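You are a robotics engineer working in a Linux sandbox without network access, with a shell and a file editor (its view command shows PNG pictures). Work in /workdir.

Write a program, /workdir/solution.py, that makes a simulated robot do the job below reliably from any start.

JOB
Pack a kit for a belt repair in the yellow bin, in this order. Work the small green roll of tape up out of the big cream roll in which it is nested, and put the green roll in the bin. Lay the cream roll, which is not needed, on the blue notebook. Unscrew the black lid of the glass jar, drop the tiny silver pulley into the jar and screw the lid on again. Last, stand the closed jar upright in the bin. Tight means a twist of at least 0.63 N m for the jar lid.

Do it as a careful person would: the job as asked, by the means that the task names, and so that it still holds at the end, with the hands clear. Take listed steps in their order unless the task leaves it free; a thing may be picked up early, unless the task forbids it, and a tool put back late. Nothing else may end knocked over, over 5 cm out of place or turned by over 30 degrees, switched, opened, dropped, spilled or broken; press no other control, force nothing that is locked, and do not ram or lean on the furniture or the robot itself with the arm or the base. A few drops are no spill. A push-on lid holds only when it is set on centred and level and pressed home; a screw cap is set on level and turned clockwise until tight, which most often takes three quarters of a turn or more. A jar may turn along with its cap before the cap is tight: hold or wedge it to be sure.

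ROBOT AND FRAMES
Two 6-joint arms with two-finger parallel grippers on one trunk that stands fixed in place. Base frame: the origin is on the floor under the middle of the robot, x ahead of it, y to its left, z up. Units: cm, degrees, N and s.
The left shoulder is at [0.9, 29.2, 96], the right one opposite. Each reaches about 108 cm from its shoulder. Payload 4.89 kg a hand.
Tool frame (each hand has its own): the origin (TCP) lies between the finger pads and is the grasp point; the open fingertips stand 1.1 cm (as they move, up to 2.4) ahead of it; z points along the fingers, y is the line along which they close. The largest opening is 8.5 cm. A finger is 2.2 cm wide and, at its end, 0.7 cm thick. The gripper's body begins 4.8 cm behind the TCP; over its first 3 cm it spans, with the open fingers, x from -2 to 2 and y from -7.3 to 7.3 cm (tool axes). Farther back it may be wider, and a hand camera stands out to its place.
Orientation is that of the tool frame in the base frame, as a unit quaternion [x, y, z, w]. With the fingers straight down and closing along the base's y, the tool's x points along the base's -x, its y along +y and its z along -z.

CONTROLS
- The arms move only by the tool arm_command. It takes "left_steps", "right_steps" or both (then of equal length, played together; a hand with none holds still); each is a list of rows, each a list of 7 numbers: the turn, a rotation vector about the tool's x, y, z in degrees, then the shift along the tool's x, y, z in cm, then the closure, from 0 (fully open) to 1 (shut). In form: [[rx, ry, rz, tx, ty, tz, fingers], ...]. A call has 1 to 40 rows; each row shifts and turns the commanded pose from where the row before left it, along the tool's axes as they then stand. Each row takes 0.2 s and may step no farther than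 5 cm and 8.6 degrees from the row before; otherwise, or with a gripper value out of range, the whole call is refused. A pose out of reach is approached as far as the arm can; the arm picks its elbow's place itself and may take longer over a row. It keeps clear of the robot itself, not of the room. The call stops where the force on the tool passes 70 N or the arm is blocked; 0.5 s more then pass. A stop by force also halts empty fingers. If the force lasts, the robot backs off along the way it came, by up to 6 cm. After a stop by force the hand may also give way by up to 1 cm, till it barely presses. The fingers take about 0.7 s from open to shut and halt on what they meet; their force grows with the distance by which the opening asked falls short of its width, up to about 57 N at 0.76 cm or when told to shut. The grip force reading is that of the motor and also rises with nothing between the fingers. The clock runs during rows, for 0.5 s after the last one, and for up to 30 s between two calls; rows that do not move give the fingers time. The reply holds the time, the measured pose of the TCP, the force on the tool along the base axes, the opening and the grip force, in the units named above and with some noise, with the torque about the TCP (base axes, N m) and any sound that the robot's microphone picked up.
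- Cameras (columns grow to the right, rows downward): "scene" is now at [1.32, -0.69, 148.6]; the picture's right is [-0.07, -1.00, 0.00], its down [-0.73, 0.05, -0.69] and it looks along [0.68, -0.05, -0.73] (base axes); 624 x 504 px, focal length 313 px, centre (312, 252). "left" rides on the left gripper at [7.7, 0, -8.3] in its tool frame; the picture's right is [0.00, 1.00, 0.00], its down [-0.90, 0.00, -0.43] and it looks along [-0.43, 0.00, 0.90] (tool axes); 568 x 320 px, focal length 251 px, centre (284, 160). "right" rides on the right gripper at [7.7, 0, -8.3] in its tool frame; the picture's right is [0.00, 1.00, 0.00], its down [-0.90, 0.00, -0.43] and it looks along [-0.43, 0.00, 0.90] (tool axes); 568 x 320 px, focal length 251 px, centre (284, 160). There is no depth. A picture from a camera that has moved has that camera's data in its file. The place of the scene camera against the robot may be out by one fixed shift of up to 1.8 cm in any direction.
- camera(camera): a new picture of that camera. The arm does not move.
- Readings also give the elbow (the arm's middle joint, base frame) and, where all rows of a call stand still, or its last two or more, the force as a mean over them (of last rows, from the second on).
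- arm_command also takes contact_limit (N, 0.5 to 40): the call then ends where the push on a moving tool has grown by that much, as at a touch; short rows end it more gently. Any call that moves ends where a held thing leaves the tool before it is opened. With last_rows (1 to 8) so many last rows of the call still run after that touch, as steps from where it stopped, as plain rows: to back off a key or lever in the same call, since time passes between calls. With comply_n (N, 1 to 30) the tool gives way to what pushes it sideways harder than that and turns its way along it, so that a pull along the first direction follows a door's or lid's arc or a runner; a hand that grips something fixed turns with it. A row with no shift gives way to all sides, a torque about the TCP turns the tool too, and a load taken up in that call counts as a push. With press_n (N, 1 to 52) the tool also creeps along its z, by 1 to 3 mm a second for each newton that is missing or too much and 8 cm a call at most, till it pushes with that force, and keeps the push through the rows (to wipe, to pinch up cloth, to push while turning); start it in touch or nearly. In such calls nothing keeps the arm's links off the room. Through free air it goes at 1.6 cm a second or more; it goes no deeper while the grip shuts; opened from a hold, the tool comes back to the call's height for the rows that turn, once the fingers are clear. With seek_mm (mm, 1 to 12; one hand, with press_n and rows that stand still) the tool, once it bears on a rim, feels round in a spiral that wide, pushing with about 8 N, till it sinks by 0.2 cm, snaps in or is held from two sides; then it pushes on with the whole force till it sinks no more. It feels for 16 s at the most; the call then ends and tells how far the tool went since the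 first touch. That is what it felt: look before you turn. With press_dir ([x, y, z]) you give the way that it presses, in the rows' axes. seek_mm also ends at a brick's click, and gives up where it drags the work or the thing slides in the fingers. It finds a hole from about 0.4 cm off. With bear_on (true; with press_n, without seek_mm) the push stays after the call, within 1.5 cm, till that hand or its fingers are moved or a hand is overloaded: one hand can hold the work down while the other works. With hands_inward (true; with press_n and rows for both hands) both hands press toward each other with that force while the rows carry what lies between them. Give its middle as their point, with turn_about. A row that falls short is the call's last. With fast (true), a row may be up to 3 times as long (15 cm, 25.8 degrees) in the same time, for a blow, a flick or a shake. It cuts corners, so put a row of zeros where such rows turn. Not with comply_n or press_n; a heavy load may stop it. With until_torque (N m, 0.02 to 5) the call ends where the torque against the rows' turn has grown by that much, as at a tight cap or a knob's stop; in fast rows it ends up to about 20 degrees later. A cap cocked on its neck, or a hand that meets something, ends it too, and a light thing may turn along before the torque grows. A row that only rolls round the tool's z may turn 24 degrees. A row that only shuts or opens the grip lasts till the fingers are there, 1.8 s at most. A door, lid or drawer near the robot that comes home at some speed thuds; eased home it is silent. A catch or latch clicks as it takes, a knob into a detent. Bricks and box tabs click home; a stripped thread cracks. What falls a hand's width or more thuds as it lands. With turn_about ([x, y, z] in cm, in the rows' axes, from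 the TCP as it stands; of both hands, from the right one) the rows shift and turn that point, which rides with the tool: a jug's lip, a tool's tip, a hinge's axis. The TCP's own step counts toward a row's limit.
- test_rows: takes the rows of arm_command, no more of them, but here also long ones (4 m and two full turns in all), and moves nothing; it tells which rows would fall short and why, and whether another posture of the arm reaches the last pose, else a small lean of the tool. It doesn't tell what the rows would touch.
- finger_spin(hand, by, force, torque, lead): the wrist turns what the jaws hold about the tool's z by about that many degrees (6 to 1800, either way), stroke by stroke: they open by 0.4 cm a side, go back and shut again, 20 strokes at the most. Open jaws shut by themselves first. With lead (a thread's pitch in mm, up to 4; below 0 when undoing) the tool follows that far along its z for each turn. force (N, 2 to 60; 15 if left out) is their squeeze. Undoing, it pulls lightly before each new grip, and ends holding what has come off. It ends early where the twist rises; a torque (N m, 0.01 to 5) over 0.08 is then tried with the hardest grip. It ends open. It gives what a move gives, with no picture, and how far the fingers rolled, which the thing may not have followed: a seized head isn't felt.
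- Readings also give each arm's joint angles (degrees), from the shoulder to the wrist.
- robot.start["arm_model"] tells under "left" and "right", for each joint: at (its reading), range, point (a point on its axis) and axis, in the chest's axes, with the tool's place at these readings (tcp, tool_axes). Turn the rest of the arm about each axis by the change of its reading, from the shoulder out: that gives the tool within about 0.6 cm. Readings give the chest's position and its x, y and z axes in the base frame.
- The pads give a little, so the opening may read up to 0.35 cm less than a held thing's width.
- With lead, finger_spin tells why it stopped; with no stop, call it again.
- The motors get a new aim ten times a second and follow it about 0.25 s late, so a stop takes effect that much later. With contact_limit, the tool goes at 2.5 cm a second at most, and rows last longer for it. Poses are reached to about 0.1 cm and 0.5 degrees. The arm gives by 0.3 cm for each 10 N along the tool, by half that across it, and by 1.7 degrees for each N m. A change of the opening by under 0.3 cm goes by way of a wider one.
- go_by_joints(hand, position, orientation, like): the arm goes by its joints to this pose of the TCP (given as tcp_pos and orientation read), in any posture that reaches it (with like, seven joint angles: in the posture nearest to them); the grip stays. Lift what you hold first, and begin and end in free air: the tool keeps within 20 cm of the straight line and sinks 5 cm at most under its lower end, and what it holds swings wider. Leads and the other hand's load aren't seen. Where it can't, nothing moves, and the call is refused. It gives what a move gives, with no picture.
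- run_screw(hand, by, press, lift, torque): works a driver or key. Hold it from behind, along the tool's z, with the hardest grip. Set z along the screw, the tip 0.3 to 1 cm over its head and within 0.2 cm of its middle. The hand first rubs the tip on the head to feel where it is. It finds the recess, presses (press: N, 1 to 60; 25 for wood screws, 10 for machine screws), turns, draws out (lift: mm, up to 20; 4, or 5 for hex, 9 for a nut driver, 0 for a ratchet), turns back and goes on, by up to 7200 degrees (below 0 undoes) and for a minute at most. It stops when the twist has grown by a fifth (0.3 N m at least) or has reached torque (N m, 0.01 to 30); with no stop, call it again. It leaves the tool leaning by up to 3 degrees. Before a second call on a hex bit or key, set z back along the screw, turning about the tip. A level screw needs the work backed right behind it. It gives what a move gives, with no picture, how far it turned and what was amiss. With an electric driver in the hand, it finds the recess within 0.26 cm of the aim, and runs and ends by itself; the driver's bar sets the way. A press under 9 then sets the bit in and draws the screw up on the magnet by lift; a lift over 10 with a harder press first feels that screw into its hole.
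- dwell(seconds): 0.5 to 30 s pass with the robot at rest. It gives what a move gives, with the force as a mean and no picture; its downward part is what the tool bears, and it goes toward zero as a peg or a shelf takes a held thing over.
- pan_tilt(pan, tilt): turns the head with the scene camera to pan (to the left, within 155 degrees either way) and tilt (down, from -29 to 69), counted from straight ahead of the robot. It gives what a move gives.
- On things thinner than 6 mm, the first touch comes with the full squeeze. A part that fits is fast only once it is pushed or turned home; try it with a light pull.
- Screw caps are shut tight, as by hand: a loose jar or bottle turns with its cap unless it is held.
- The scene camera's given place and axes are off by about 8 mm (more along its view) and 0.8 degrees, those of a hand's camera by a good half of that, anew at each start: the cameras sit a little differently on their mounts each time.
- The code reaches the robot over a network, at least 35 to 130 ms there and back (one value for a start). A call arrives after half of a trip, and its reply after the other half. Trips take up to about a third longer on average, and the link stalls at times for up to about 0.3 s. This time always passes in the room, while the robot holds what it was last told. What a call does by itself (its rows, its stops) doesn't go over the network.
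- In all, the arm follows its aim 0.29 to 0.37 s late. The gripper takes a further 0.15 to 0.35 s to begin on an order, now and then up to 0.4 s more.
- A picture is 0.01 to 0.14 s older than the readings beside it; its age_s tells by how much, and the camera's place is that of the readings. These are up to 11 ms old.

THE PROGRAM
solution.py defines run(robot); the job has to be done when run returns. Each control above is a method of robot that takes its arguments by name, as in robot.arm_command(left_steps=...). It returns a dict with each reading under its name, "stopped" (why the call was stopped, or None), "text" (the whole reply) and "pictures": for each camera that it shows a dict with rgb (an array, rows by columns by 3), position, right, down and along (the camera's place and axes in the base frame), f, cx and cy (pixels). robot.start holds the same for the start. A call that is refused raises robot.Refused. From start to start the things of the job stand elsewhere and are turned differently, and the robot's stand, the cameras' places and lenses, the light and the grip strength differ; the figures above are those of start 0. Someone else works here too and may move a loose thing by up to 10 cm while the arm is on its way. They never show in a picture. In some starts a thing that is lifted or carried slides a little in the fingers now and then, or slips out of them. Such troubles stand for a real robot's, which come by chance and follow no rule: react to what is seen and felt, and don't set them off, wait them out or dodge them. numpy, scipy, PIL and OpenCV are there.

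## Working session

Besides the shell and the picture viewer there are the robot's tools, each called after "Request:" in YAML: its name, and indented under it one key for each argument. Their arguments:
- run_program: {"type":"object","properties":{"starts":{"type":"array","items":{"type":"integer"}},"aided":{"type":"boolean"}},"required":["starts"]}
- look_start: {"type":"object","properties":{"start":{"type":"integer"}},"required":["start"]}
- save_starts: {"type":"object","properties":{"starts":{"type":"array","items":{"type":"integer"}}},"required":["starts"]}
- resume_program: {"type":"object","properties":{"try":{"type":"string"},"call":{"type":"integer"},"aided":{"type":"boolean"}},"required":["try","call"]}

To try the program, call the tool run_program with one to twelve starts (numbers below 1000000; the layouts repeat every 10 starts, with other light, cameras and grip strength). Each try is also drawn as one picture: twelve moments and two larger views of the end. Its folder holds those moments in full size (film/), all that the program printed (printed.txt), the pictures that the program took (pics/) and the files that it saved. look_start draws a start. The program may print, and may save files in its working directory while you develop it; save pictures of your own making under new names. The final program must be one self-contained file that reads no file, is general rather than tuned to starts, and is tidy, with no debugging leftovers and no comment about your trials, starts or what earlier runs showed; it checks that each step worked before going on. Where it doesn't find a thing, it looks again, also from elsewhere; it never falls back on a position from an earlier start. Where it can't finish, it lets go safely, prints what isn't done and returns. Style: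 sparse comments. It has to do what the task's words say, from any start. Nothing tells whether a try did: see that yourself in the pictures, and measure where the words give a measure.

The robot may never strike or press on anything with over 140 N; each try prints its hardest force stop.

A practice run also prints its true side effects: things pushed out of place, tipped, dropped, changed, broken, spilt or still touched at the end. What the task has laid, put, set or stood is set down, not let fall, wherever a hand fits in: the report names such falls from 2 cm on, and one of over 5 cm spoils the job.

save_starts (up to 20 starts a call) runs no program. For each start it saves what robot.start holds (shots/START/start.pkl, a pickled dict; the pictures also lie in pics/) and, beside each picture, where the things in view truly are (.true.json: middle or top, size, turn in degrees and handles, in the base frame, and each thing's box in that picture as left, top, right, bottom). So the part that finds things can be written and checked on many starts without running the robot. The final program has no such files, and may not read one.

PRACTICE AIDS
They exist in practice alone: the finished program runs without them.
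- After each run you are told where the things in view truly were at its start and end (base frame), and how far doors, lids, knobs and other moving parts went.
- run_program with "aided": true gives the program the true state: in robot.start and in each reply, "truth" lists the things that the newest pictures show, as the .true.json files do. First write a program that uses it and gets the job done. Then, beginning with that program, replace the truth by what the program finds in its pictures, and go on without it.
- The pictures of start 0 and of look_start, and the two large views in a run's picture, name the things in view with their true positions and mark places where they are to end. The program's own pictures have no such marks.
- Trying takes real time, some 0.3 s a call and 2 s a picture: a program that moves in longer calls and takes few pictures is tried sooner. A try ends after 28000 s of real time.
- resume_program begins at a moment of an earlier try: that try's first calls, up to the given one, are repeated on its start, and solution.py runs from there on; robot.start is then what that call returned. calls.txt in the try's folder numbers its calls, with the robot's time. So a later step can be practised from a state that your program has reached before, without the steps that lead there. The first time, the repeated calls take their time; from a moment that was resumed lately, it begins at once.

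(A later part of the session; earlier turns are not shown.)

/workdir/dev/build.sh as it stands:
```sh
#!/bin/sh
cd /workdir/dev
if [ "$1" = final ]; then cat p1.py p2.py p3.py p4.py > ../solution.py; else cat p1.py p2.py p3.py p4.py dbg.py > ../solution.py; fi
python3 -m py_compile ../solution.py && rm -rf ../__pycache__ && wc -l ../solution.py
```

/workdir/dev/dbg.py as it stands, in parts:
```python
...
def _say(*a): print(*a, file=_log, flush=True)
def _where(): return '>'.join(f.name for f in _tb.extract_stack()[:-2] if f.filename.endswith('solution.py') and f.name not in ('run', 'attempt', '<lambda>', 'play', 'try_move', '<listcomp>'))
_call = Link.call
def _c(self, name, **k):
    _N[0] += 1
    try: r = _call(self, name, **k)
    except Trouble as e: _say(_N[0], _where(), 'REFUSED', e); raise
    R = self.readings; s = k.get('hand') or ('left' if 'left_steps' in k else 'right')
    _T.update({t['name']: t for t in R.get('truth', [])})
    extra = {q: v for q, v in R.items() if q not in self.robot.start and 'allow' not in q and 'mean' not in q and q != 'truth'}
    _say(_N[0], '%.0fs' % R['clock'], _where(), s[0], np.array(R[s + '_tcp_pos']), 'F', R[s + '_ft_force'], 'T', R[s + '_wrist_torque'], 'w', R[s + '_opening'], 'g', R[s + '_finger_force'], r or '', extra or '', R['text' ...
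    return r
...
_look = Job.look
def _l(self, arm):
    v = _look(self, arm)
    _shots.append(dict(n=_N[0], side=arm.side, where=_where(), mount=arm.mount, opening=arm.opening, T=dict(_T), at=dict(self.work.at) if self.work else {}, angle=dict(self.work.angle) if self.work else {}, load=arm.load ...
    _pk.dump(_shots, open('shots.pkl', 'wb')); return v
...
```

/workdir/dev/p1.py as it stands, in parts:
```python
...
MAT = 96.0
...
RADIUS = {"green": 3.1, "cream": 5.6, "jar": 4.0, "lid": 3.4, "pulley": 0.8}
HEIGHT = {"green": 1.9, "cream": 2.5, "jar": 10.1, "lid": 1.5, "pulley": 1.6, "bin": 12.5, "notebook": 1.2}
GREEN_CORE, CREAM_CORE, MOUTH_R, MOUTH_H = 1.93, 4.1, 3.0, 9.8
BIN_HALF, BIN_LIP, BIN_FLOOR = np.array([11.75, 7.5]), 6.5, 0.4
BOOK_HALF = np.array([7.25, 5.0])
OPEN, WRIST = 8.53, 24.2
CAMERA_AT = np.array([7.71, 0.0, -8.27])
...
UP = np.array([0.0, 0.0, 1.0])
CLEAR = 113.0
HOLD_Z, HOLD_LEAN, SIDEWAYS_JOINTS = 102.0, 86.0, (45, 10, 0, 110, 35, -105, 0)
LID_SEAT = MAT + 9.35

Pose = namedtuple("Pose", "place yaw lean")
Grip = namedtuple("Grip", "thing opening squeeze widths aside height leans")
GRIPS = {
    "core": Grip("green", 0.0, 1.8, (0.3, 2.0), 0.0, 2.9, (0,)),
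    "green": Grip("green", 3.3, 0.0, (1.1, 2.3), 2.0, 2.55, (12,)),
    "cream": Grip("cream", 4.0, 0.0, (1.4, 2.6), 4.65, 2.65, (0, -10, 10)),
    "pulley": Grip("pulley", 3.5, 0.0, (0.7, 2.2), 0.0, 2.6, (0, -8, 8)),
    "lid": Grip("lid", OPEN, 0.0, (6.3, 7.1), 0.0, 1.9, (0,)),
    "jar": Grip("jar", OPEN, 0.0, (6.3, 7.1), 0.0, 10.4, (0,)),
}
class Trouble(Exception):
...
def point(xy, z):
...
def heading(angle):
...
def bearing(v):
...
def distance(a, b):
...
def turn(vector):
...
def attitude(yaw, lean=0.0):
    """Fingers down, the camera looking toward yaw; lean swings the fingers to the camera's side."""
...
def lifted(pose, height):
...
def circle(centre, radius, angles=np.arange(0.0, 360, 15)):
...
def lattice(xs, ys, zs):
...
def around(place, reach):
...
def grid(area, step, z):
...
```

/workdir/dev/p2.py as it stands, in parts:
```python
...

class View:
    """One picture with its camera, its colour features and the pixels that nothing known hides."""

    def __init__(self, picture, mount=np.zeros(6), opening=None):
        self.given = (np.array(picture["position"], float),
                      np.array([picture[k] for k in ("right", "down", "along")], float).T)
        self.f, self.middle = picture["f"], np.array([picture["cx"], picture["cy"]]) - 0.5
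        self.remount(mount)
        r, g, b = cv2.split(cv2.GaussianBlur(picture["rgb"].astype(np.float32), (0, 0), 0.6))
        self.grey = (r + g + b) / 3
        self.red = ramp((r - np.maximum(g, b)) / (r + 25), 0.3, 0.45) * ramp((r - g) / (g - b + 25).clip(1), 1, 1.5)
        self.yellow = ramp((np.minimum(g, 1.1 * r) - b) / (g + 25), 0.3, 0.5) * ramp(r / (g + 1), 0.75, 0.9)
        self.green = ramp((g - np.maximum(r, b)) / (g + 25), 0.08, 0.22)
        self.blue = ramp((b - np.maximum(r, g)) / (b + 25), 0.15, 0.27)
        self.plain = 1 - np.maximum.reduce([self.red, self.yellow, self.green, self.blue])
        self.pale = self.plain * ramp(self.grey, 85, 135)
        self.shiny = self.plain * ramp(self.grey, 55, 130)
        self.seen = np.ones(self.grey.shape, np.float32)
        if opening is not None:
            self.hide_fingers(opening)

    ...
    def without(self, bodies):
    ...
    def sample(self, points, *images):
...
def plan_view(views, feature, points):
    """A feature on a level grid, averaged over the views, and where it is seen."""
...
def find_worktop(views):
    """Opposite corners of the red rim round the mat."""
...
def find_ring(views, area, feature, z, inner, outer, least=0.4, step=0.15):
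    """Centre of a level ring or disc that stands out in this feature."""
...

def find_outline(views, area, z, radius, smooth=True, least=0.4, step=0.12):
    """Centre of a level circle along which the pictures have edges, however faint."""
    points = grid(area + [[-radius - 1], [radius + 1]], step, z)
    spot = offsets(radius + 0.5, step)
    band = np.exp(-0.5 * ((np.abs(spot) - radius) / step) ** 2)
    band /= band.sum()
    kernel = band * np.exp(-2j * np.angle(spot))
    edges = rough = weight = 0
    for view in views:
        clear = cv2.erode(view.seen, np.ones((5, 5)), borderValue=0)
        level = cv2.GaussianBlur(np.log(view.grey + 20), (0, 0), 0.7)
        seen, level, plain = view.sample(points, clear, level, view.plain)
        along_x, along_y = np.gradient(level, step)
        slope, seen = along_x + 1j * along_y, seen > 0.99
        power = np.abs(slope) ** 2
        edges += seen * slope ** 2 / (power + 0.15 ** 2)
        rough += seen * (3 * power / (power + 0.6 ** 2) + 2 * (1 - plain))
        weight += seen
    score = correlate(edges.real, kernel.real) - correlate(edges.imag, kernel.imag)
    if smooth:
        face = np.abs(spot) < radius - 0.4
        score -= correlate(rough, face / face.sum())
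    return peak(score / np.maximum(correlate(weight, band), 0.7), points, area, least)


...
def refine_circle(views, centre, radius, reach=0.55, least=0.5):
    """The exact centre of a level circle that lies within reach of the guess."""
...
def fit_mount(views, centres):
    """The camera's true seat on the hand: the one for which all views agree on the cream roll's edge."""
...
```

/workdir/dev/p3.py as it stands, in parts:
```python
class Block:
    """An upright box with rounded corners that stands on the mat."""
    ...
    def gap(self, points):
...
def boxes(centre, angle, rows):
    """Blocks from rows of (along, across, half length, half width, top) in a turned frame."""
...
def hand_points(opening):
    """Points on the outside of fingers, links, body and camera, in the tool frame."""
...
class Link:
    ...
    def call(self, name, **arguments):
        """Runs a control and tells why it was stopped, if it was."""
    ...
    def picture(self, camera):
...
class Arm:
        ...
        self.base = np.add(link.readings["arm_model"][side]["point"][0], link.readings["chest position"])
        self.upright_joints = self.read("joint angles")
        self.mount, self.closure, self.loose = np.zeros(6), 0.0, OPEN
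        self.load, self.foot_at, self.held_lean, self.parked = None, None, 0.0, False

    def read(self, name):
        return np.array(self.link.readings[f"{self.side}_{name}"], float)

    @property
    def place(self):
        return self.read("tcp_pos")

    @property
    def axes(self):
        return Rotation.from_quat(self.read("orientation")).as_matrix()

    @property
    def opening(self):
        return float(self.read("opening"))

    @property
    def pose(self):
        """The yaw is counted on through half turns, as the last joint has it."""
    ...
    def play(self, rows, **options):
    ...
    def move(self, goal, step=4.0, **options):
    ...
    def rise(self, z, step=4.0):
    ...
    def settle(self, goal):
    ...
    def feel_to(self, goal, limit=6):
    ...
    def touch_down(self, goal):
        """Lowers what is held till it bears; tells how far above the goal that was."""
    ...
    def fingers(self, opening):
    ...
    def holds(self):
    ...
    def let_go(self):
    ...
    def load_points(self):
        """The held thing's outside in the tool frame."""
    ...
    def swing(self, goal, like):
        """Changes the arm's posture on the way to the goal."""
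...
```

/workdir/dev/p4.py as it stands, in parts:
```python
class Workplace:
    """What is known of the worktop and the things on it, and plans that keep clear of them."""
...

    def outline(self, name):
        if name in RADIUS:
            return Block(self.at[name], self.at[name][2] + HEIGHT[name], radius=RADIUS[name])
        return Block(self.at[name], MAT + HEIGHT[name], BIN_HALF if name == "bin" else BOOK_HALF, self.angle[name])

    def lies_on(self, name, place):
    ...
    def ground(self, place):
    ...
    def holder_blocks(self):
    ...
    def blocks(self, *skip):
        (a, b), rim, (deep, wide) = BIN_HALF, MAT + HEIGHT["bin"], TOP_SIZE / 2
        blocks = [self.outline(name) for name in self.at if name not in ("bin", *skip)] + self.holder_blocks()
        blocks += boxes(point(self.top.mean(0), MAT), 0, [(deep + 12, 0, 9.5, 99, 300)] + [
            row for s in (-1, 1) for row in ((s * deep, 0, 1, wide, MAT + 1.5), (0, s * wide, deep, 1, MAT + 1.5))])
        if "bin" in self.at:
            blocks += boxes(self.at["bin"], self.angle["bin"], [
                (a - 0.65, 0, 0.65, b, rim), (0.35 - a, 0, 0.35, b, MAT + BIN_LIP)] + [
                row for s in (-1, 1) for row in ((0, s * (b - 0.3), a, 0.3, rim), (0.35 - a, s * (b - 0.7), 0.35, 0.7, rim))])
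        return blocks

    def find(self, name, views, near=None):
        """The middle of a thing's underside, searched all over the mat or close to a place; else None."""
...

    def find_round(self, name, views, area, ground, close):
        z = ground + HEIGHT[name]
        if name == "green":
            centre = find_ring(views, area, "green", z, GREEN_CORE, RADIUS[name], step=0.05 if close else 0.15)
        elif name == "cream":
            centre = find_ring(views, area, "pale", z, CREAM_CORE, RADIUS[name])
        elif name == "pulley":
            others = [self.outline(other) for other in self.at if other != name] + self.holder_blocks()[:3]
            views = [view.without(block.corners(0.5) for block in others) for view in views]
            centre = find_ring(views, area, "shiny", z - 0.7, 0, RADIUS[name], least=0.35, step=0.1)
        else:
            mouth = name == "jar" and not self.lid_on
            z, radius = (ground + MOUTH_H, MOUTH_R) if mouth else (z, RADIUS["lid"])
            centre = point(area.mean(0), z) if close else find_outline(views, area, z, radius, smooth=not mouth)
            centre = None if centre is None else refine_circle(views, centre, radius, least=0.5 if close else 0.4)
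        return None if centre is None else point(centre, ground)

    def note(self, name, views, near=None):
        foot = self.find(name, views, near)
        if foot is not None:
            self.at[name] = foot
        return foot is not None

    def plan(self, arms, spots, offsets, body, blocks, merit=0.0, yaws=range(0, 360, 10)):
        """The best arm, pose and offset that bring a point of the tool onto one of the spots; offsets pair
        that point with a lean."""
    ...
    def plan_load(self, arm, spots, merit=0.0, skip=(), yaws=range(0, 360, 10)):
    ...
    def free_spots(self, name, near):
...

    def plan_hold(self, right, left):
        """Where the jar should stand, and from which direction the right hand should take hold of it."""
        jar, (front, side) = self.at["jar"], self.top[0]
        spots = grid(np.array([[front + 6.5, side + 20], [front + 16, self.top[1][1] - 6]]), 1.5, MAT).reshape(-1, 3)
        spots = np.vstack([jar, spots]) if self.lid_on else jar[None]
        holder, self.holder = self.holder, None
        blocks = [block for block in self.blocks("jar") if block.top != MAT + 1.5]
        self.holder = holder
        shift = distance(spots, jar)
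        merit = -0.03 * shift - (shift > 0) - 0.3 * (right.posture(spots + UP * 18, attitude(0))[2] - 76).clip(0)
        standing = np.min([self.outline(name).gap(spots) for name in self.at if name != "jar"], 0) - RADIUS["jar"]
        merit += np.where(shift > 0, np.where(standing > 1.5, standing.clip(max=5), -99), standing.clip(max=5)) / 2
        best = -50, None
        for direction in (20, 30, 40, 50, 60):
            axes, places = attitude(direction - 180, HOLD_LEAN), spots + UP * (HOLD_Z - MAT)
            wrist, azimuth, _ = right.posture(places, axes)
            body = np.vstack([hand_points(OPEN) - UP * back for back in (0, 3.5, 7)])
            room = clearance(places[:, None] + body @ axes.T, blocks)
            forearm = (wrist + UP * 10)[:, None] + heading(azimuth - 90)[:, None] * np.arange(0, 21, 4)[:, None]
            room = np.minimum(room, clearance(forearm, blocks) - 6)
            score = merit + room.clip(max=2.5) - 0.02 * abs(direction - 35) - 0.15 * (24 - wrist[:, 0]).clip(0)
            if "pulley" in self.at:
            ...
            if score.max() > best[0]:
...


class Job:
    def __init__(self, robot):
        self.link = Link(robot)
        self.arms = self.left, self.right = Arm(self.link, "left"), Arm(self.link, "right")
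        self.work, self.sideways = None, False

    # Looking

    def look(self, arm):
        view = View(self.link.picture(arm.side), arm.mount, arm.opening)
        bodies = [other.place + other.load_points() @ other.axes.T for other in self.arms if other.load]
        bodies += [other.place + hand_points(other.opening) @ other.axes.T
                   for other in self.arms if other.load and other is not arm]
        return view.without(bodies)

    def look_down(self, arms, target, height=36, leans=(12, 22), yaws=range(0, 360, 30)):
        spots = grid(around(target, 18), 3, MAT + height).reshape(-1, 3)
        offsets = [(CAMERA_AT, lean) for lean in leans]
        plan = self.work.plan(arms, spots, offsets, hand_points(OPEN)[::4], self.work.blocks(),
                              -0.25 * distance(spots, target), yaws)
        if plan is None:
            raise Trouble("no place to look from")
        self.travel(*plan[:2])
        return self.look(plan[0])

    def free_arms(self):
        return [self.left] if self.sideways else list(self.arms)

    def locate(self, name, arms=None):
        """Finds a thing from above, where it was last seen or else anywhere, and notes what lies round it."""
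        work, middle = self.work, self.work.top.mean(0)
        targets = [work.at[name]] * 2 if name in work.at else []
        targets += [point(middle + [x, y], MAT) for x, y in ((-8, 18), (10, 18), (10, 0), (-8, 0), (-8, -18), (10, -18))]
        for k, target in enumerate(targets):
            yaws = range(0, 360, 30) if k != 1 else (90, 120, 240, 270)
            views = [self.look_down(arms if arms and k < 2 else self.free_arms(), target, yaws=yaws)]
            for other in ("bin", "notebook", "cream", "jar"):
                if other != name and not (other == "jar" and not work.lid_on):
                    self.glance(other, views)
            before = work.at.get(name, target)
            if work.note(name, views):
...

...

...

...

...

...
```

```bash
cd /workdir/dev && python3 - <<'E'
def sub(path, pairs):
    p=open(path).read()
    for a,b in pairs:
        assert p.count(a)==1,(path,a,p.count(a))
        p=p.replace(a,b)
    open(path,'w').write(p)
sub('p1.py',[("GREEN_CORE, CREAM_CORE, MOUTH_R, MOUTH_H = 1.93, 4.1, 3.0, 9.8","GREEN_CORE, CREAM_CORE, SHOULDER_H, MOUTH_H = 1.93, 4.1, 6.85, 9.8"),
 ('"jar": Grip("jar", OPEN, 0.0, (6.3, 7.1)','"jar": Grip("jar", OPEN, 0.0, (5.4, 7.1)'),
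 ("LID_SEAT = MAT + 9.35","LID_SEAT, TIGHT = MAT + 9.4, 0.9")])
sub('p2.py',[("""        r, g, b = cv2.split(cv2.GaussianBlur(picture["rgb"].astype(np.float32), (0, 0), 0.6))
""","""        r, g, b = cv2.split(balanced(cv2.GaussianBlur(picture["rgb"].astype(np.float32), (0, 0), 0.6)))
"""),("class View:",'''def balanced(rgb):
    """Takes out the colour cast that the dull pixels show."""
    pixels = rgb[::4, ::4].reshape(-1, 3)
    dull = pixels[(np.ptp(pixels, axis=1) < 0.3 * pixels.max(1)) & (pixels.max(1) < 250)]
    return rgb / np.median(dull / dull.mean(1, keepdims=True), 0) if len(dull) > 200 else rgb


class View:''')])
p=open('p4.py').read()
head=p[:p.index("    def find_round(")]
mid=p[p.index("    def note("):p.index("class Job:")]
head=head.replace('''    def outline(self, name):
        if name in RADIUS:
            return Block(self.at[name], self.at[name][2] + HEIGHT[name], radius=RADIUS[name])
        return Block(self.at[name], MAT + HEIGHT[name], BIN_HALF if name == "bin" else BOOK_HALF, self.angle[name])
''','''    def outline(self, name, margin=0.0):
        foot, half = self.at[name], {"bin": BIN_HALF, "notebook": BOOK_HALF}.get(name, (0, 0))
        return Block(foot, foot[2] + HEIGHT[name], half, self.angle.get(name, 0), RADIUS.get(name, 0) + margin)
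''')
find_round='''    def find_round(self, name, views, area, ground, close):
        z = ground + HEIGHT[name]
        if name == "green":
            centre = find_ring(views, area, "green", z, GREEN_CORE, RADIUS[name], step=0.05 if close else 0.15)
        elif name == "cream":
            centre = find_ring(views, area, "pale", z, CREAM_CORE, RADIUS[name])
        elif name == "pulley":
            centre = find_pulley(self.apart(name, views), area, ground)
        else:
            shut = name == "lid" or self.lid_on
            z, radius = (z, RADIUS["lid"]) if shut else (ground + SHOULDER_H, RADIUS["jar"])
            if close:
                centre = point(area.mean(0), z)
            else:
                centre = find_outline(views if shut else self.apart(name, views), area, z, radius, smooth=shut)
            if centre is not None:
                centre = refine_circle(views, centre, radius, least=0.4 + 0.1 * close + 0.15 * (not shut))
        return None if centre is None else point(centre, ground)

    def apart(self, name, views):
        """The views with all other things blanked out."""
        others = [self.outline(other) for other in self.at if other not in (name, "pulley")] + self.holder_blocks()[:3]
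        return [view.without(block.corners(0.5) for block in others) for view in views]

'''
mid=mid.replace("def plan_hold(self, right, left):","def plan_hold(self, right):").replace("np.vstack([jar, spots]) if self.lid_on else jar[None]","np.vstack([jar, spots])")
mid=mid.replace('''        holder, self.holder = self.holder, None
        blocks = [block for block in self.blocks("jar") if block.top != MAT + 1.5]
        self.holder = holder
''','''        blocks = [block for block in self.blocks("jar") if block is not None]
''').replace('''[block for block in self.blocks("jar") if block is not None]''','''self.blocks("jar", "rim")''')
mid=mid.replace("- (shift > 0) - 0.3","- (shift > 0) * (1 if self.lid_on else 9) - 0.3")
head=head.replace('''        blocks += boxes(point(self.top.mean(0), MAT), 0, [(deep + 12, 0, 9.5, 99, 300)] + [
            row for s in (-1, 1) for row in ((s * deep, 0, 1, wide, MAT + 1.5), (0, s * wide, deep, 1, MAT + 1.5))])
''','''        wall = [(deep + 12, 0, 9.5, 99, 300)]
        edges = [row for s in (-1, 1) for row in ((s * deep, 0, 1, wide, MAT + 1.5), (0, s * wide, deep, 1, MAT + 1.5))]
        blocks += boxes(point(self.top.mean(0), MAT), 0, wall if "rim" in skip else wall + edges)
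''')
job='''class Job:
    def __init__(self, robot):
        self.link = Link(robot)
        self.arms = self.left, self.right = Arm(self.link, "left"), Arm(self.link, "right")
        self.work, self.views, self.failures = None, [], 0
        self.sideways = self.holding = False

    # Looking

    def look(self, arm, past_load=True):
        view = View(self.link.picture(arm.side), arm.mount, arm.opening)
        loaded = [other for other in self.arms if other.load and past_load]
        bodies = [other.place + other.load_points() @ other.axes.T for other in loaded]
        bodies += [other.place + hand_points(other.opening) @ other.axes.T for other in loaded if other is not arm]
        self.views = [view.without(bodies)]
        return self.views

    def look_down(self, arms, target, height=36, leans=(12, 22), yaws=range(0, 360, 30)):
        spots = grid(around(target, 18), 3, MAT + height).reshape(-1, 3)
        offsets = [(CAMERA_AT, lean) for lean in leans]
        plan = self.work.plan(arms, spots, offsets, hand_points(OPEN)[::4], self.work.blocks(),
                              -0.25 * distance(spots, target), yaws)
        if plan is None:
            raise Trouble("no place to look from")
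        self.travel(*plan[:2])
        return self.look(plan[0])

    def free_arms(self):
        return [self.left] if self.sideways else list(self.arms)

    def nearest_arm(self, name):
        return min(self.arms, key=lambda arm: distance(arm.base, self.work.at[name]))

    def locate(self, name, arms=None):
        """Finds a thing from above, where it was last seen or else anywhere, and notes what lies round it."""
        work, middle = self.work, self.work.top.mean(0)
        targets = [work.at[name]] * 2 if name in work.at else []
        targets += [point(middle + [x, y], MAT) for x, y in ((-8, 18), (10, 18), (10, 0), (-8, 0), (-8, -18), (10, -18))]
        for k, target in enumerate(targets):
            yaws = range(0, 360, 30) if k != 1 else (90, 120, 240, 270)
            views = self.look_down(arms if arms and k < 2 else self.free_arms(), target, yaws=yaws)
            self.glance(views, name)
            if work.note(name, views):
                if distance(target, work.at[name]) < 6 or work.note(name, self.look_down(self.free_arms(), work.at[name])):
                    return work.at[name]
        raise Trouble(f"the {name} is not in sight")

    def glance(self, views, *skip):
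        """Renews the places of large things that have clearly moved and that these views show whole."""
        work = self.work
        for name in ("bin", "notebook", "cream", "jar"):
            if name in work.at and name not in skip and not (name == "jar" and self.holding):
                place, angles = work.at[name], dict(work.angle)
                if work.note(name, views):
                    corners = work.outline(name).corners(0)[None]
                    shown = max(view.sample(corners, view.seen)[0].mean() for view in views)
                    if shown < 0.75 or not 1.5 < distance(place, work.at[name]) < 13:
                        work.at[name], work.angle = place, angles

    def watch(self, name, arm):
        """Looks at a target past what the arm carries, with both cameras; tells how far it has moved."""
        other = self.left if arm is self.right else self.right
        self.park(other, self.work.at[name])
        before = self.work.at[name]
        if not self.work.note(name, self.look(arm) + self.look(other)):
            raise Trouble(f"the {name} is not in sight")
        return distance(before, self.work.at[name])

    def survey(self):
        pictures = self.link.readings["pictures"]
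        views = [View(pictures["scene"])] + [View(pictures[arm.side], opening=arm.opening) for arm in self.arms]
        for pan, tilt in ((0, 40), (20, 45), (-20, 45), (0, 55), (None, None)):
            top = find_worktop(views)
            if top is not None:
                break
            if pan is None:
                raise Trouble("the worktop is not in sight")
            self.link.call("pan_tilt", pan=pan, tilt=tilt)
            views = [View(self.link.picture("scene"))] + self.look(self.left) + self.look(self.right)
        self.work = Workplace(top)
        self.work.note("cream", views)

    def calibrate(self, arm):
        """Sees the cream roll from five sides to learn how the hand's camera really sits."""
        work = self.work
        cream = work.at["cream"] if "cream" in work.at else self.locate("cream")
        azimuth = bearing(cream - arm.base)
        views, centres = [], []
        for twist, lean, height in ((-70, 12, 28), (-135, 25, 38), (-135, 8, 28), (70, 25, 29), (135, 12, 38)):
            views += self.look_down([arm], cream, height, [lean], [azimuth + twist])
            if not work.note("cream", views[-1:]):
                del work.at["cream"]
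                raise Trouble("the cream roll is not where it was")
            centres.append(work.at["cream"] + UP * HEIGHT["cream"])
        mount = fit_mount(views, centres)
        if mount is None:
            raise Trouble(f"the {arm.side} camera's views disagree")
        arm.mount = mount

    def take_stock(self):
        work, middle, views = self.work, self.work.top.mean(0), []
        for arm, x in ((self.left, -12), (self.left, 6), (self.right, -10), (self.right, 6)):
            views += self.look_down([arm], point(middle + [x, 14 * arm.sign], MAT), 40, yaws=(-20, 0, 20))
        top = find_worktop(views)
        work.top = work.top if top is None else top
        for name in ("bin", "notebook", "cream", "green", "jar", "pulley"):
            if not work.note(name, views):
                self.locate(name)

    # Moving

    def gate(self, pose):
        """The same pose, moved in front of the worktop, clear of what stands beside it."""
        wrist = pose.place - WRIST * attitude(pose.yaw, pose.lean)[:, 2]
        lane = np.clip(wrist[1], self.work.top[0][1] + 3, self.work.top[1][1] - 3)
        return pose._replace(place=pose.place + [0, lane - wrist[1], 0])

    def parking(self, arm, target=None):
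        wrist = arm.base + [22, -5 * arm.sign, 64]
        yaw = bearing((point(self.work.top.mean(0), MAT) if target is None else target) - wrist)
        return Pose(wrist + WRIST * attitude(yaw, -10)[:, 2], yaw, -10)

    def park(self, arm, target=None):
        if arm.parked and target is None:
            return
        goal = self.parking(arm, target)
        if not arm.parked:
            arm.rise(self.headroom())
            arm.move(self.gate(goal))
        arm.move(goal)
        arm.parked = True

    def headroom(self):
        return CLEAR + 4 * self.sideways

    def travel(self, arm, goal):
        """Moves an empty hand over everything to a pose at least as high."""
        for other in self.free_arms():
            if other is not arm:
                self.park(other)
        if arm.parked:
            arm.parked = False
            arm.move(self.gate(arm.pose))
        arm.rise(self.headroom())
        arm.move(goal._replace(place=point(goal.place, max(goal.place[2], self.headroom()))))

    def carry(self, arm, goal, target=None, least=1.2):
        """Brings the load over the goal, no higher than it has to be; a target gets a wide berth."""
        blocks = self.work.blocks(GRIPS[arm.load].thing) + ([self.work.outline(target, 10)] if target else [])
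        body = np.vstack([hand_points(arm.opening), arm.load_points()])
        route, heights = arm.route(goal._replace(place=point(goal.place, arm.place[2])), 1.5), []
        for pose, axes in route:
            points = point(pose.place, 0) + body @ axes.T
            tops = [np.where(block.gap(points) < 1.5, block.top, MAT) for block in blocks if block.top < 120]
            heights.append((np.max(tops, 0) + least - points[:, 2]).max())
        heights = np.maximum(heights, goal.place[2] + least)
        split = max(np.argmax(heights > heights.max() - 3) - 1, 0)
        for first, last in ((0, split), (split, len(route))) if split > 5 else ((0, len(route)),):
            arm.rise(heights[first:last].max(), 2.5)
            end = route[last - 1][0]
            arm.move(end._replace(place=point(end.place, max(arm.place[2], heights[first:last].max()))), 2.5)

    def plan_grip(self, kind, arms):
        plan = self.work.plan_grip(arms, kind)
        if plan is None:
            raise Trouble(f"no way to take the {GRIPS[kind].thing}")
        return plan

    def close_in(self, arm, pose, opening):
        arm.loose = opening
        if opening < OPEN:
            arm.fingers(opening)
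        arm.feel_to(lifted(pose, 2.5))
        arm.settle(lifted(pose, 2.5))
        arm.move(pose, 0.3, contact_limit=6)

    def take(self, kind, arms):
        """Grips a thing after a last look at it from just above."""
        work, grip = self.work, GRIPS[kind]
        for _ in range(3):
            arm, pose, offset = self.plan_grip(kind, arms)
            self.travel(arm, lifted(pose, 7))
            before = work.at[grip.thing]
            if work.note(grip.thing, self.look(arm), before):
                break
            if distance(before, self.locate(grip.thing, [arm])) < 0.3:
                self.travel(arm, lifted(pose, 7))
                break
        else:
            raise Trouble(f"the {grip.thing} keeps moving")
        self.close_in(arm, pose._replace(place=pose.place + work.at[grip.thing] - before), grip.opening)
        arm.fingers(grip.squeeze)
        arm.load, arm.foot_at, arm.held_lean = kind, offset, pose.lean
        if not arm.holds():
            raise Trouble(f"the fingers missed the {grip.thing}")
        del work.at[grip.thing]
        return arm

    def set_down(self, arm, goal):
        name = GRIPS[arm.load].thing
        if arm.touch_down(goal) > 1.2:
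            raise Trouble(f"something is under the {name}")
        foot = arm.foot
        self.work.at[name] = point(foot, self.work.ground(foot))
        self.withdraw(arm)

    def withdraw(self, arm):
        arm.let_go()
        arm.rise(CLEAR, 2.5)
        if arm.loose < OPEN:
            arm.loose = OPEN
            arm.fingers(OPEN)

    def put_aside(self, arm, near):
        goal = self.work.plan_load(arm, *self.work.free_spots(GRIPS[arm.load].thing, near), yaws=range(0, 360, 20))
        self.carry(arm, goal)
        self.set_down(arm, goal)

    def deliver(self, arm, target, aim):
        """Carries the load to the bin or the notebook and sets it down where that is by then."""
        for _ in range(3):
            self.carry(arm, aim(), target)
            if self.watch(target, arm) < 1.5:
                goal = aim(yaws=[arm.pose.yaw + d for d in (-4, -2, 0, 2, 4)])
                self.carry(arm, goal)
                return self.set_down(arm, goal)
        raise Trouble(f"the {target} keeps moving")

    def put_in_bin(self, arm, lengthwise):
        work, name = self.work, arm.load

        def aim(yaws=None):
            places = lattice(lengthwise, np.arange(-2, 2.1, 0.5), (BIN_FLOOR,))
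            spots = work.at["bin"] + places @ turn([0, 0, work.angle["bin"]]).T
            merit = 0.15 * np.abs(places[:, 0]) * (name == "green") - 0.1 * np.abs(places[:, 1])
            return work.plan_load(arm, spots, merit, yaws=yaws or work.angle["bin"] + np.arange(0, 360, 30))

        self.deliver(arm, "bin", aim)
        if not work.lies_on("bin", self.locate(name, [arm])):
            raise Trouble(f"the {name} is not in the bin")

    # The jar

    def hold_jar(self):
        """The right hand takes hold of the jar from the side, where need be after the jar is moved."""
        work, left, right = self.work, self.left, self.right
        if self.holding:
            return
        self.release_jar()
        self.locate("jar", [left])
        plan = work.plan_hold(right)
        if plan is None:
            raise Trouble("no way to hold the jar")
        spot, direction = plan
        if distance(spot, work.at["jar"]) > 0:
            arm = self.take("jar", self.arms)
            goal = work.plan_load(arm, spot)
            self.carry(arm, goal)
            self.set_down(arm, goal)
        self.park(left)
        self.park(right)
        before, back = work.at["jar"], -7.5 * heading(direction)
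        pose = Pose(point(before + back, HOLD_Z), direction - 180, HOLD_LEAN)
        right.parked, self.sideways = False, True
        right.swing(lifted(pose, 26), SIDEWAYS_JOINTS)
        right.move(lifted(pose, 12))
        if distance(before, self.locate("jar", [left])) > 1.5:
            raise Trouble("the jar has been moved")
        work.note("jar", self.look_down([left], work.at["jar"], 30, [5], (-20, 0, 20)), work.at["jar"])
        work.holder = pose = pose._replace(place=point(work.at["jar"], HOLD_Z))
        for share in (1, 0.75):
            right.feel_to(pose._replace(place=pose.place + share * back))
        right.settle(pose._replace(place=pose.place + 0.75 * back))
        right.move(pose, 0.4, contact_limit=4)
        right.fingers(0)
        if not 7.4 < right.opening < 8.15:
            raise Trouble("the fingers missed the jar")
        work.note("jar", self.look(left), work.at["jar"])
        across = right.axes[:, 1] * [1, 1, 0]
        work.at["jar"] = work.at["jar"] + across * (across @ (right.place - work.at["jar"]))
        self.holding = True

    def release_jar(self):
        if not self.sideways:
            return
        right, self.holding = self.right, False
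        self.park(self.left)
        right.fingers(OPEN)
        if right.place[2] < HOLD_Z + 3 and distance(right.place, self.work.holder.place) < 6:
            right.move(right.pose._replace(place=right.place + 7.5 * heading(right.pose.yaw)), 1.5)
        right.rise(HOLD_Z + 26)
        right.swing(self.parking(right), right.upright_joints)
        right.parked, self.sideways, self.work.holder = True, False, None

    def spin(self, by, torque):
        """Turns the lid; tells why that stopped and how far the fingers rolled."""
        rolled = 0
        for _ in range(2):
            stopped = self.link.call("finger_spin", hand="left", by=by, force=45, torque=torque, lead=3 * by / abs(by))
            rolled += abs(self.link.readings.get("fingers rolled", 0))
            if stopped:
                break
        return stopped or "", rolled

    def sees_pulley_in_jar(self, arm):
        jar = self.work.at["jar"]
        views = self.look_down([arm], jar, 30)
        return find_pulley(views, around(jar, 3), MAT + 0.4) is not None

    # The steps of the job

    def pack_green(self):
        work, arm = self.work, self.nearest_arm("bin")
        if self.failures:
            self.locate("bin")
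        green = self.locate("green", [arm])
        if work.lies_on("bin", green):
            return
        if distance(green, work.at["cream"]) < 4 or not work.plan_grip([arm], "green"):
            self.put_aside(self.take("core", self.arms), point(work.top.mean(0) - [10, 0], MAT))
            if distance(self.locate("green", [arm]), work.at["cream"]) < 4:
                raise Trouble("the green roll is still nested")
        self.put_in_bin(self.take("green", [arm]), (-7, -6.5, -6, -5.5, 5.5, 6))

    def sees_cream_on_notebook(self):
        middle = point(self.locate("cream"), MAT + HEIGHT["notebook"])
        blue, seen = plan_view(self.views, "blue", circle(middle, np.array([[1.5], [2.2], [2.9]])))
        return blue.sum() > 0.7 * seen.sum()

    def lay_cream(self):
        work = self.work
        if self.failures:
            self.locate("notebook")
        if self.sees_cream_on_notebook():
            return
        arm = self.take("cream", [arm for arm in self.arms if work.plan_grip([arm], "cream", work.at["notebook"] + 3 * UP)])

        def aim(yaws=range(0, 360, 10)):
            return work.plan_load(arm, work.at["notebook"] + UP * HEIGHT["notebook"], skip=["notebook"], yaws=yaws)

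        self.deliver(arm, "notebook", aim)
        if not self.sees_cream_on_notebook():
            raise Trouble("the cream roll does not lie on the notebook")

    def open_jar(self):
        """Takes the lid off, whether it is tight or only lies on the neck, and lays it on the mat."""
        work, left = self.work, self.left
        if not work.lid_on:
            return self.locate("lid", [left])
        self.hold_jar()
        pose = self.plan_grip("jar", [left])[1]
        self.travel(left, pose)
        self.close_in(left, pose, OPEN)
        left.fingers(0)
        left.load, left.foot_at, left.held_lean = "lid", UP * GRIPS["lid"].height, 0
        if not left.holds():
            left.load, work.lid_on = None, "lid" not in work.at
            raise Trouble("the fingers found no lid on the jar")
        left.load = None
        stopped, _ = self.spin(-720, 2.5)
        if "come off" not in stopped and "lid" not in work.at:
            raise Trouble(f"the lid has not come off: {stopped}")
        left.fingers(0)
        left.load, work.lid_on = "lid", False
        work.at.pop("lid", None)
        left.move(lifted(left.pose, 2), 0.5, contact_limit=15)
        self.put_aside(left, work.at["jar"])

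    def drop_pulley(self):
        work = self.work
        if distance(work.at["pulley"], work.at["jar"]) > 5 or not self.sees_pulley_in_jar(self.left):
            if self.failures > 1 or not work.plan_grip(self.free_arms(), "pulley"):
                self.release_jar()
            if self.failures and not self.holding:
                self.locate("jar")
            self.locate("pulley")
            arm = self.take("pulley", self.free_arms())
            self.carry(arm, work.plan_load(arm, point(work.at["jar"], MAT + MOUTH_H - 3), skip=["jar"]), "jar")
            if not self.holding and not work.note("jar", self.look(arm), work.at["jar"]):
                raise Trouble("the jar has been moved")
            goal = work.plan_load(arm, point(work.at["jar"], MAT + MOUTH_H - 3), skip=["jar"], yaws=[arm.pose.yaw])
            arm.feel_to(goal, 4)
            arm.loose, work.at["pulley"] = 2.3, work.at["jar"]
            self.withdraw(arm)
            if not self.sees_pulley_in_jar(arm):
                raise Trouble("the pulley is not seen in the jar")
        del work.at["pulley"]

    def close_jar(self):
        work, left = self.work, self.left
        self.hold_jar()
        if work.lid_on:
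            self.open_jar()
        self.locate("lid", [left])
        self.take("lid", [left])
        goal = work.plan_load(left, point(work.at["jar"], LID_SEAT), skip=["jar"])
        self.carry(left, goal)
        if refine_circle(self.look(left, False), left.foot + UP * HEIGHT["lid"], RADIUS["lid"], 0.3, 0.45) is None:
            raise Trouble("the lid has slid in the fingers")
        left.settle(goal._replace(place=point(goal.place, left.place[2])))
        left.touch_down(goal)
        self.look(self.right)
        left.play([[0] * 6] * 2, press_n=8, seek_mm=4)
        self.look(self.right)
        work.lid_on, work.at["lid"] = True, work.at["jar"]
        left.let_go()
        self.look(self.right)
        pose = goal._replace(place=work.at["jar"] + UP * GRIPS["jar"].height)
        left.move(lifted(pose, 0.5), 0.3, contact_limit=6)
        stopped, rolled = self.spin(720, TIGHT)
        self.look(self.right)
        if "torque asked" not in stopped or rolled < 180:
            raise Trouble(f"the lid has not taken the thread: {stopped}")
        left.fingers(OPEN)
        left.move(pose._replace(yaw=left.pose.yaw), 0.3, contact_limit=6)
        left.fingers(0)
        if "torque" not in (left.play([[0, 0, 0.8, 0, 0, 0]] * 40, until_torque=TIGHT) or ""):
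            raise Trouble("the lid is not tight")
        self.withdraw(left)
        if work.find("jar", self.look(self.right), work.at["jar"]) is None:
            raise Trouble("the lid does not sit low and level")
        del work.at["lid"]

    def pack_jar(self):
        self.release_jar()
        if self.failures:
            self.locate("bin")
        arm = self.nearest_arm("bin")
        if not self.work.lies_on("bin", self.locate("jar", [arm])):
            self.put_in_bin(self.take("jar", [arm]), np.arange(-6, 6.1, 1))

    def stand_clear(self):
        self.release_jar()
        for arm in self.arms:
            self.park(arm)

    def recover(self):
        """Sets down what is still held and lifts the hands clear."""
        work = self.work
        for arm in self.free_arms() if work else []:
            if arm.load and arm.holds():
                self.glance(self.look(arm))
                self.put_aside(arm, arm.place)
            elif not arm.parked:
                if arm.load:
                    work.at[GRIPS[arm.load].thing] = point(arm.foot, MAT)
                    work.lid_on |= arm.load == "lid" and distance(arm.place, work.at["jar"]) < 5
                self.withdraw(arm)

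    def attempt(self, step, tries=5):
        for self.failures in range(tries):
            try:
                if self.failures:
                    self.recover()
                step()
                return True
            except Trouble as trouble:
                print(f"Trouble: {trouble}")
        return False


def run(robot):
    job = Job(robot)
    steps = [("find the worktop", job.survey),
             ("check the right camera", lambda: job.calibrate(job.right)),
             ("check the left camera", lambda: job.calibrate(job.left)),
             ("find the things", job.take_stock),
             ("put the green roll in the bin", job.pack_green),
             ("lay the cream roll on the notebook", job.lay_cream),
             ("unscrew the lid", job.open_jar),
             ("drop the pulley into the jar", job.drop_pulley),
             ("screw the lid on", job.close_jar),
             ("stand the jar in the bin", job.pack_jar)]
    while steps and job.attempt(steps[0][1]):
        del steps[0]
    if steps:
        job.attempt(job.recover)
    if job.work and not job.attempt(job.stand_clear):
        steps.append(("take the hands away", None))
    print("Not done: " + "; ".join(name for name, _ in steps) if steps else "The kit is packed.")
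'''
open('p4.py','w').write(head+find_round+mid+job)
sub('p2.py',[("def find_outline(",'''def find_pulley(views, area, ground):
    return find_ring(views, area, "shiny", ground + 0.9, 0, RADIUS["pulley"], least=0.35, step=0.1)


def find_outline(''')])
sub('p3.py',[('''    @property
    def pose(self):''','''    @property
    def foot(self):
        """The middle of the held thing's underside."""
        return self.place + self.axes @ self.foot_at

    @property
    def pose(self):''')])
sub('dbg.py',[("def _l(self, arm):\n    v = _look(self, arm)","def _l(self, arm, *a):\n    v = _look(self, arm, *a)\n    if 'close_jar' in _where() and 'jar lid' in _T: _say('      lid', _T['jar lid']['centre'], _T['jar lid']['foot_top_z'], 'tilt', _T['jar lid']['tilt'], 'yaw', _T['jar lid']['yaw'], 'jar', _T['wash jar']['centre'], _T['wash jar']['yaw'])"),
("""extra or '', R['text'][:600] if name == 'finger_spin' else '')""","""{q: v for q, v in extra.items() if not q.startswith('stopped')} or '')"""),
("r or '', ","(r or '').split(';')[0].replace('the force on the tool changed by as much as was asked', 'touch'), "),
("'F', R[s + '_ft_force'], 'T', R[s + '_wrist_torque'], 'w'","'F', R[s + '_ft_force'], 'w'"),
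("'<lambda>', 'play',","'<lambda>', 'play', 'move', '_l', 'look',")])
E
./build.sh; cat > lg.sh <<'E'
#!/bin/sh
# lg.sh RUN FROM_PATTERN [N]
sed -n "/$2/,\$p" /workdir/runs/$1/log.txt | cut -c1-${4:-200} | head -${3:-60}
E
chmod +x lg.sh
```

```text
1245 ../solution.py
```

Request:
run_program:
  starts: [30,32,33,34,35]
  aided: true

```text
start 30: the program ran to its end; ended at 587 s after 214 calls; force stops 0; side effects: none; picture: runs/014_start30/film.png
truly, at the start (base frame, cm): insulating tape middle [53.7, 8.0, 96.9], turned -180.0 degrees; parts bin middle [53.6, -18.5, 102.2], turned -128.0 degrees; masking tape middle [45.0, 5.0, 97.2], turned -180.0 degrees; notebook middle [72.2, 12.7, 96.6], turned -105.0 degrees; wash jar middle [44.8, 22.1, 100.9], turned -155.0 degrees; belt pulley middle [50.6, 13.0, 96.8], turned 81.0 degrees; motor bin top [53.6, -18.5, 96.4], turned -128.0 degrees; jar lid middle [44.8, 22.1, 105.4], turned -156.0 degrees
truly, at the end (base frame, cm): insulating tape middle [48.4, -13.7, 97.3], turned -154.0 degrees; parts bin middle [53.6, -18.4, 102.2], turned -128.0 degrees; masking tape middle [72.1, 12.8, 98.4], turned -131.0 degrees; notebook middle [72.2, 12.7, 96.6], turned -105.0 degrees; wash jar middle [55.2, -20.1, 101.3], turned 159.0 degrees; belt pulley middle [55.2, -20.1, 97.6], turned 59.0 degrees; motor bin top [53.6, -18.4, 96.4], turned -128.0 degrees; jar lid middle [55.2, -20.1, 105.8], turned 72.0 degrees
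truly, parts that move: top tool chest drawer slides from 0 (shut) to 375 (open) mm: 0 at the start, 0 to 0 on the way, 0 at the end; second tool chest drawer slides from 0 (shut) to 375 (open) mm: 0 at the start, 0 to 0 on the way, 0 at the end; third tool chest drawer slides from 0 (shut) to 375 (open) mm: 0 at the start, 0 to 0 on the way, 0 at the end; fourth tool chest drawer slides from 0 (shut) to 375 (open) mm: 0 at the start, 0 to 0 on the way, 0 at the end
Trouble: no way to put down the cream
The kit is packed.

start 32: the program ran to its end; ended at 608 s after 225 calls; force stops 0; side effects: none; picture: runs/014_start32/film.png
truly, at the start (base frame, cm): insulating tape middle [48.5, -9.9, 96.9], turned -180.0 degrees; parts bin middle [57.0, -23.8, 102.2], turned -90.0 degrees; masking tape middle [53.7, -0.8, 97.2], turned -180.0 degrees; notebook middle [71.7, 8.8, 96.6], turned -163.0 degrees; wash jar middle [65.9, 28.0, 100.9], turned -73.0 degrees; belt pulley middle [42.0, -14.7, 96.8], turned 26.0 degrees; motor bin top [57.0, -23.8, 96.4], turned -90.0 degrees; jar lid middle [65.9, 28.0, 105.4], turned -73.0 degrees
truly, at the end (base frame, cm): insulating tape middle [49.7, -24.4, 97.3], turned 76.0 degrees; parts bin middle [57.0, -24.0, 102.2], turned -90.0 degrees; masking tape middle [71.8, 9.0, 98.4], turned 133.0 degrees; notebook middle [71.7, 8.8, 96.6], turned -163.0 degrees; wash jar middle [58.7, -23.9, 101.3], turned -99.0 degrees; belt pulley middle [59.7, -23.6, 97.6], turned 70.0 degrees; motor bin top [57.0, -24.0, 96.4], turned -90.0 degrees; jar lid middle [58.7, -23.9, 105.8], turned -162.0 degrees
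truly, parts that move: top tool chest drawer slides from 0 (shut) to 375 (open) mm: 0 at the start, 0 to 0 on the way, 0 at the end; second tool chest drawer slides from 0 (shut) to 375 (open) mm: 0 at the start, 0 to 0 on the way, 0 at the end; third tool chest drawer slides from 0 (shut) to 375 (open) mm: 0 at the start, 0 to 0 on the way, 0 at the end; fourth tool chest drawer slides from 0 (shut) to 375 (open) mm: 0 at the start, 0 to 0 on the way, 0 at the end
The kit is packed.

start 33: the program ran to its end; ended at 605 s after 230 calls; force stops 0; side effects: none; picture: runs/014_start33/film.png
truly, at the start (base frame, cm): insulating tape middle [57.0, 14.1, 96.9], turned 180.0 degrees; parts bin middle [67.9, -12.6, 102.2], turned 115.0 degrees; masking tape middle [57.0, 14.1, 97.2], turned 180.0 degrees; notebook middle [80.0, 27.1, 96.6], turned -53.0 degrees; wash jar middle [49.7, 34.2, 100.9], turned 164.0 degrees; belt pulley middle [67.7, 15.7, 96.8], turned 109.0 degrees; motor bin top [67.9, -12.6, 96.4], turned 115.0 degrees; jar lid middle [49.7, 34.2, 105.4], turned 164.0 degrees
truly, at the end (base frame, cm): insulating tape middle [74.9, -10.0, 97.3], turned 102.0 degrees; parts bin middle [67.9, -12.7, 102.2], turned 115.0 degrees; masking tape middle [80.0, 26.8, 98.4], turned 148.0 degrees; notebook middle [80.0, 27.1, 96.6], turned -53.0 degrees; wash jar middle [66.3, -13.3, 101.3], turned 59.0 degrees; belt pulley middle [66.2, -13.1, 97.6], turned 13.0 degrees
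truly, parts that move: top tool chest drawer slides from 0 (shut) to 375 (open) mm: 0 at the start, 0 to 0 on the way, 0 at the end; second tool chest drawer slides from 0 (shut) to 375 (open) mm: 0 at the start, 0 to 0 on the way, 0 at the end; third tool chest drawer slides from 0 (shut) to 375 (open) mm: 0 at the start, 0 to 0 on the way, 0 at the end; fourth tool chest drawer slides from 0 (shut) to 375 (open) mm: 0 at the start, 0 to 0 on the way, 0 at the end
The kit is packed.

start 34: the program ran to its end; ended at 573 s after 218 calls; force stops 0; side effects: none; picture: runs/014_start34/film.png
truly, at the start (base frame, cm): insulating tape middle [52.0, 13.5, 96.9], turned 180.0 degrees; parts bin middle [66.4, -9.8, 102.2], turned -142.0 degrees; masking tape middle [52.0, 13.5, 97.2], turned 180.0 degrees; notebook middle [74.8, 20.5, 96.6], turned 86.0 degrees; wash jar middle [52.4, 33.1, 100.9], turned 14.0 degrees; belt pulley middle [60.9, 15.1, 96.8], turned 166.0 degrees; motor bin top [66.4, -9.8, 96.4], turned -142.0 degrees; jar lid middle [52.4, 33.1, 105.4], turned 14.0 degrees
truly, at the end (base frame, cm): insulating tape middle [61.6, -3.9, 97.3], turned -156.0 degrees; parts bin middle [66.4, -9.8, 102.2], turned -142.0 degrees; masking tape middle [74.7, 21.1, 98.4], turned -172.0 degrees; notebook middle [74.8, 20.5, 96.6], turned 86.0 degrees; wash jar middle [67.4, -11.5, 101.3], turned -45.0 degrees; belt pulley middle [67.3, -11.5, 97.6], turned 142.0 degrees; motor bin top [66.4, -9.8, 96.4], turned -142.0 degrees
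truly, parts that move: top tool chest drawer slides from 0 (shut) to 375 (open) mm: 0 at the start, 0 to 0 on the way, 0 at the end; second tool chest drawer slides from 0 (shut) to 375 (open) mm: 0 at the start, 0 to 0 on the way, 0 at the end; third tool chest drawer slides from 0 (shut) to 375 (open) mm: 0 at the start, 0 to 0 on the way, 0 at the end; fourth tool chest drawer slides from 0 (shut) to 375 (open) mm: 0 at the start, 0 to 0 on the way, 0 at the end
Trouble: the green left the fingers
Trouble: the pulley is not seen in the jar
The kit is packed.

start 35: the program ran to its end; ended at 597 s after 226 calls; force stops 0; side effects: none; picture: runs/014_start35/film.png
truly, at the start (base frame, cm): insulating tape middle [65.4, -6.8, 96.9], turned -180.0 degrees; parts bin middle [65.6, -30.2, 102.2], turned -92.0 degrees; masking tape middle [65.4, -6.1, 97.2], turned 180.0 degrees; notebook middle [80.1, -4.7, 96.6], turned 171.0 degrees; wash jar middle [65.3, 20.4, 100.9], turned 50.0 degrees; belt pulley middle [69.8, 8.8, 96.8], turned -82.0 degrees; motor bin top [65.6, -30.2, 96.4], turned -92.0 degrees; jar lid middle [65.3, 20.4, 105.4], turned 50.0 degrees
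truly, at the end (base frame, cm): insulating tape middle [58.6, -29.5, 97.3], turned -136.0 degrees; parts bin middle [65.6, -30.2, 102.2], turned -92.0 degrees; masking tape middle [80.1, -5.0, 98.4], turned -95.0 degrees; notebook middle [80.1, -4.7, 96.6], turned 171.0 degrees; wash jar middle [67.8, -30.5, 101.3], turned 57.0 degrees; belt pulley middle [67.8, -30.3, 97.6], turned -43.0 degrees; motor bin top [65.6, -30.2, 96.4], turned -92.0 degrees
truly, parts that move: top tool chest drawer slides from 0 (shut) to 375 (open) mm: 0 at the start, 0 to 0 on the way, 0 at the end; second tool chest drawer slides from 0 (shut) to 375 (open) mm: 0 at the start, 0 to 0 on the way, 0 at the end; third tool chest drawer slides from 0 (shut) to 375 (open) mm: 0 at the start, 0 to 0 on the way, 0 at the end; fourth tool chest drawer slides from 0 (shut) to 375 (open) mm: 0 at the start, 0 to 0 on the way, 0 at the end
The kit is packed.
```

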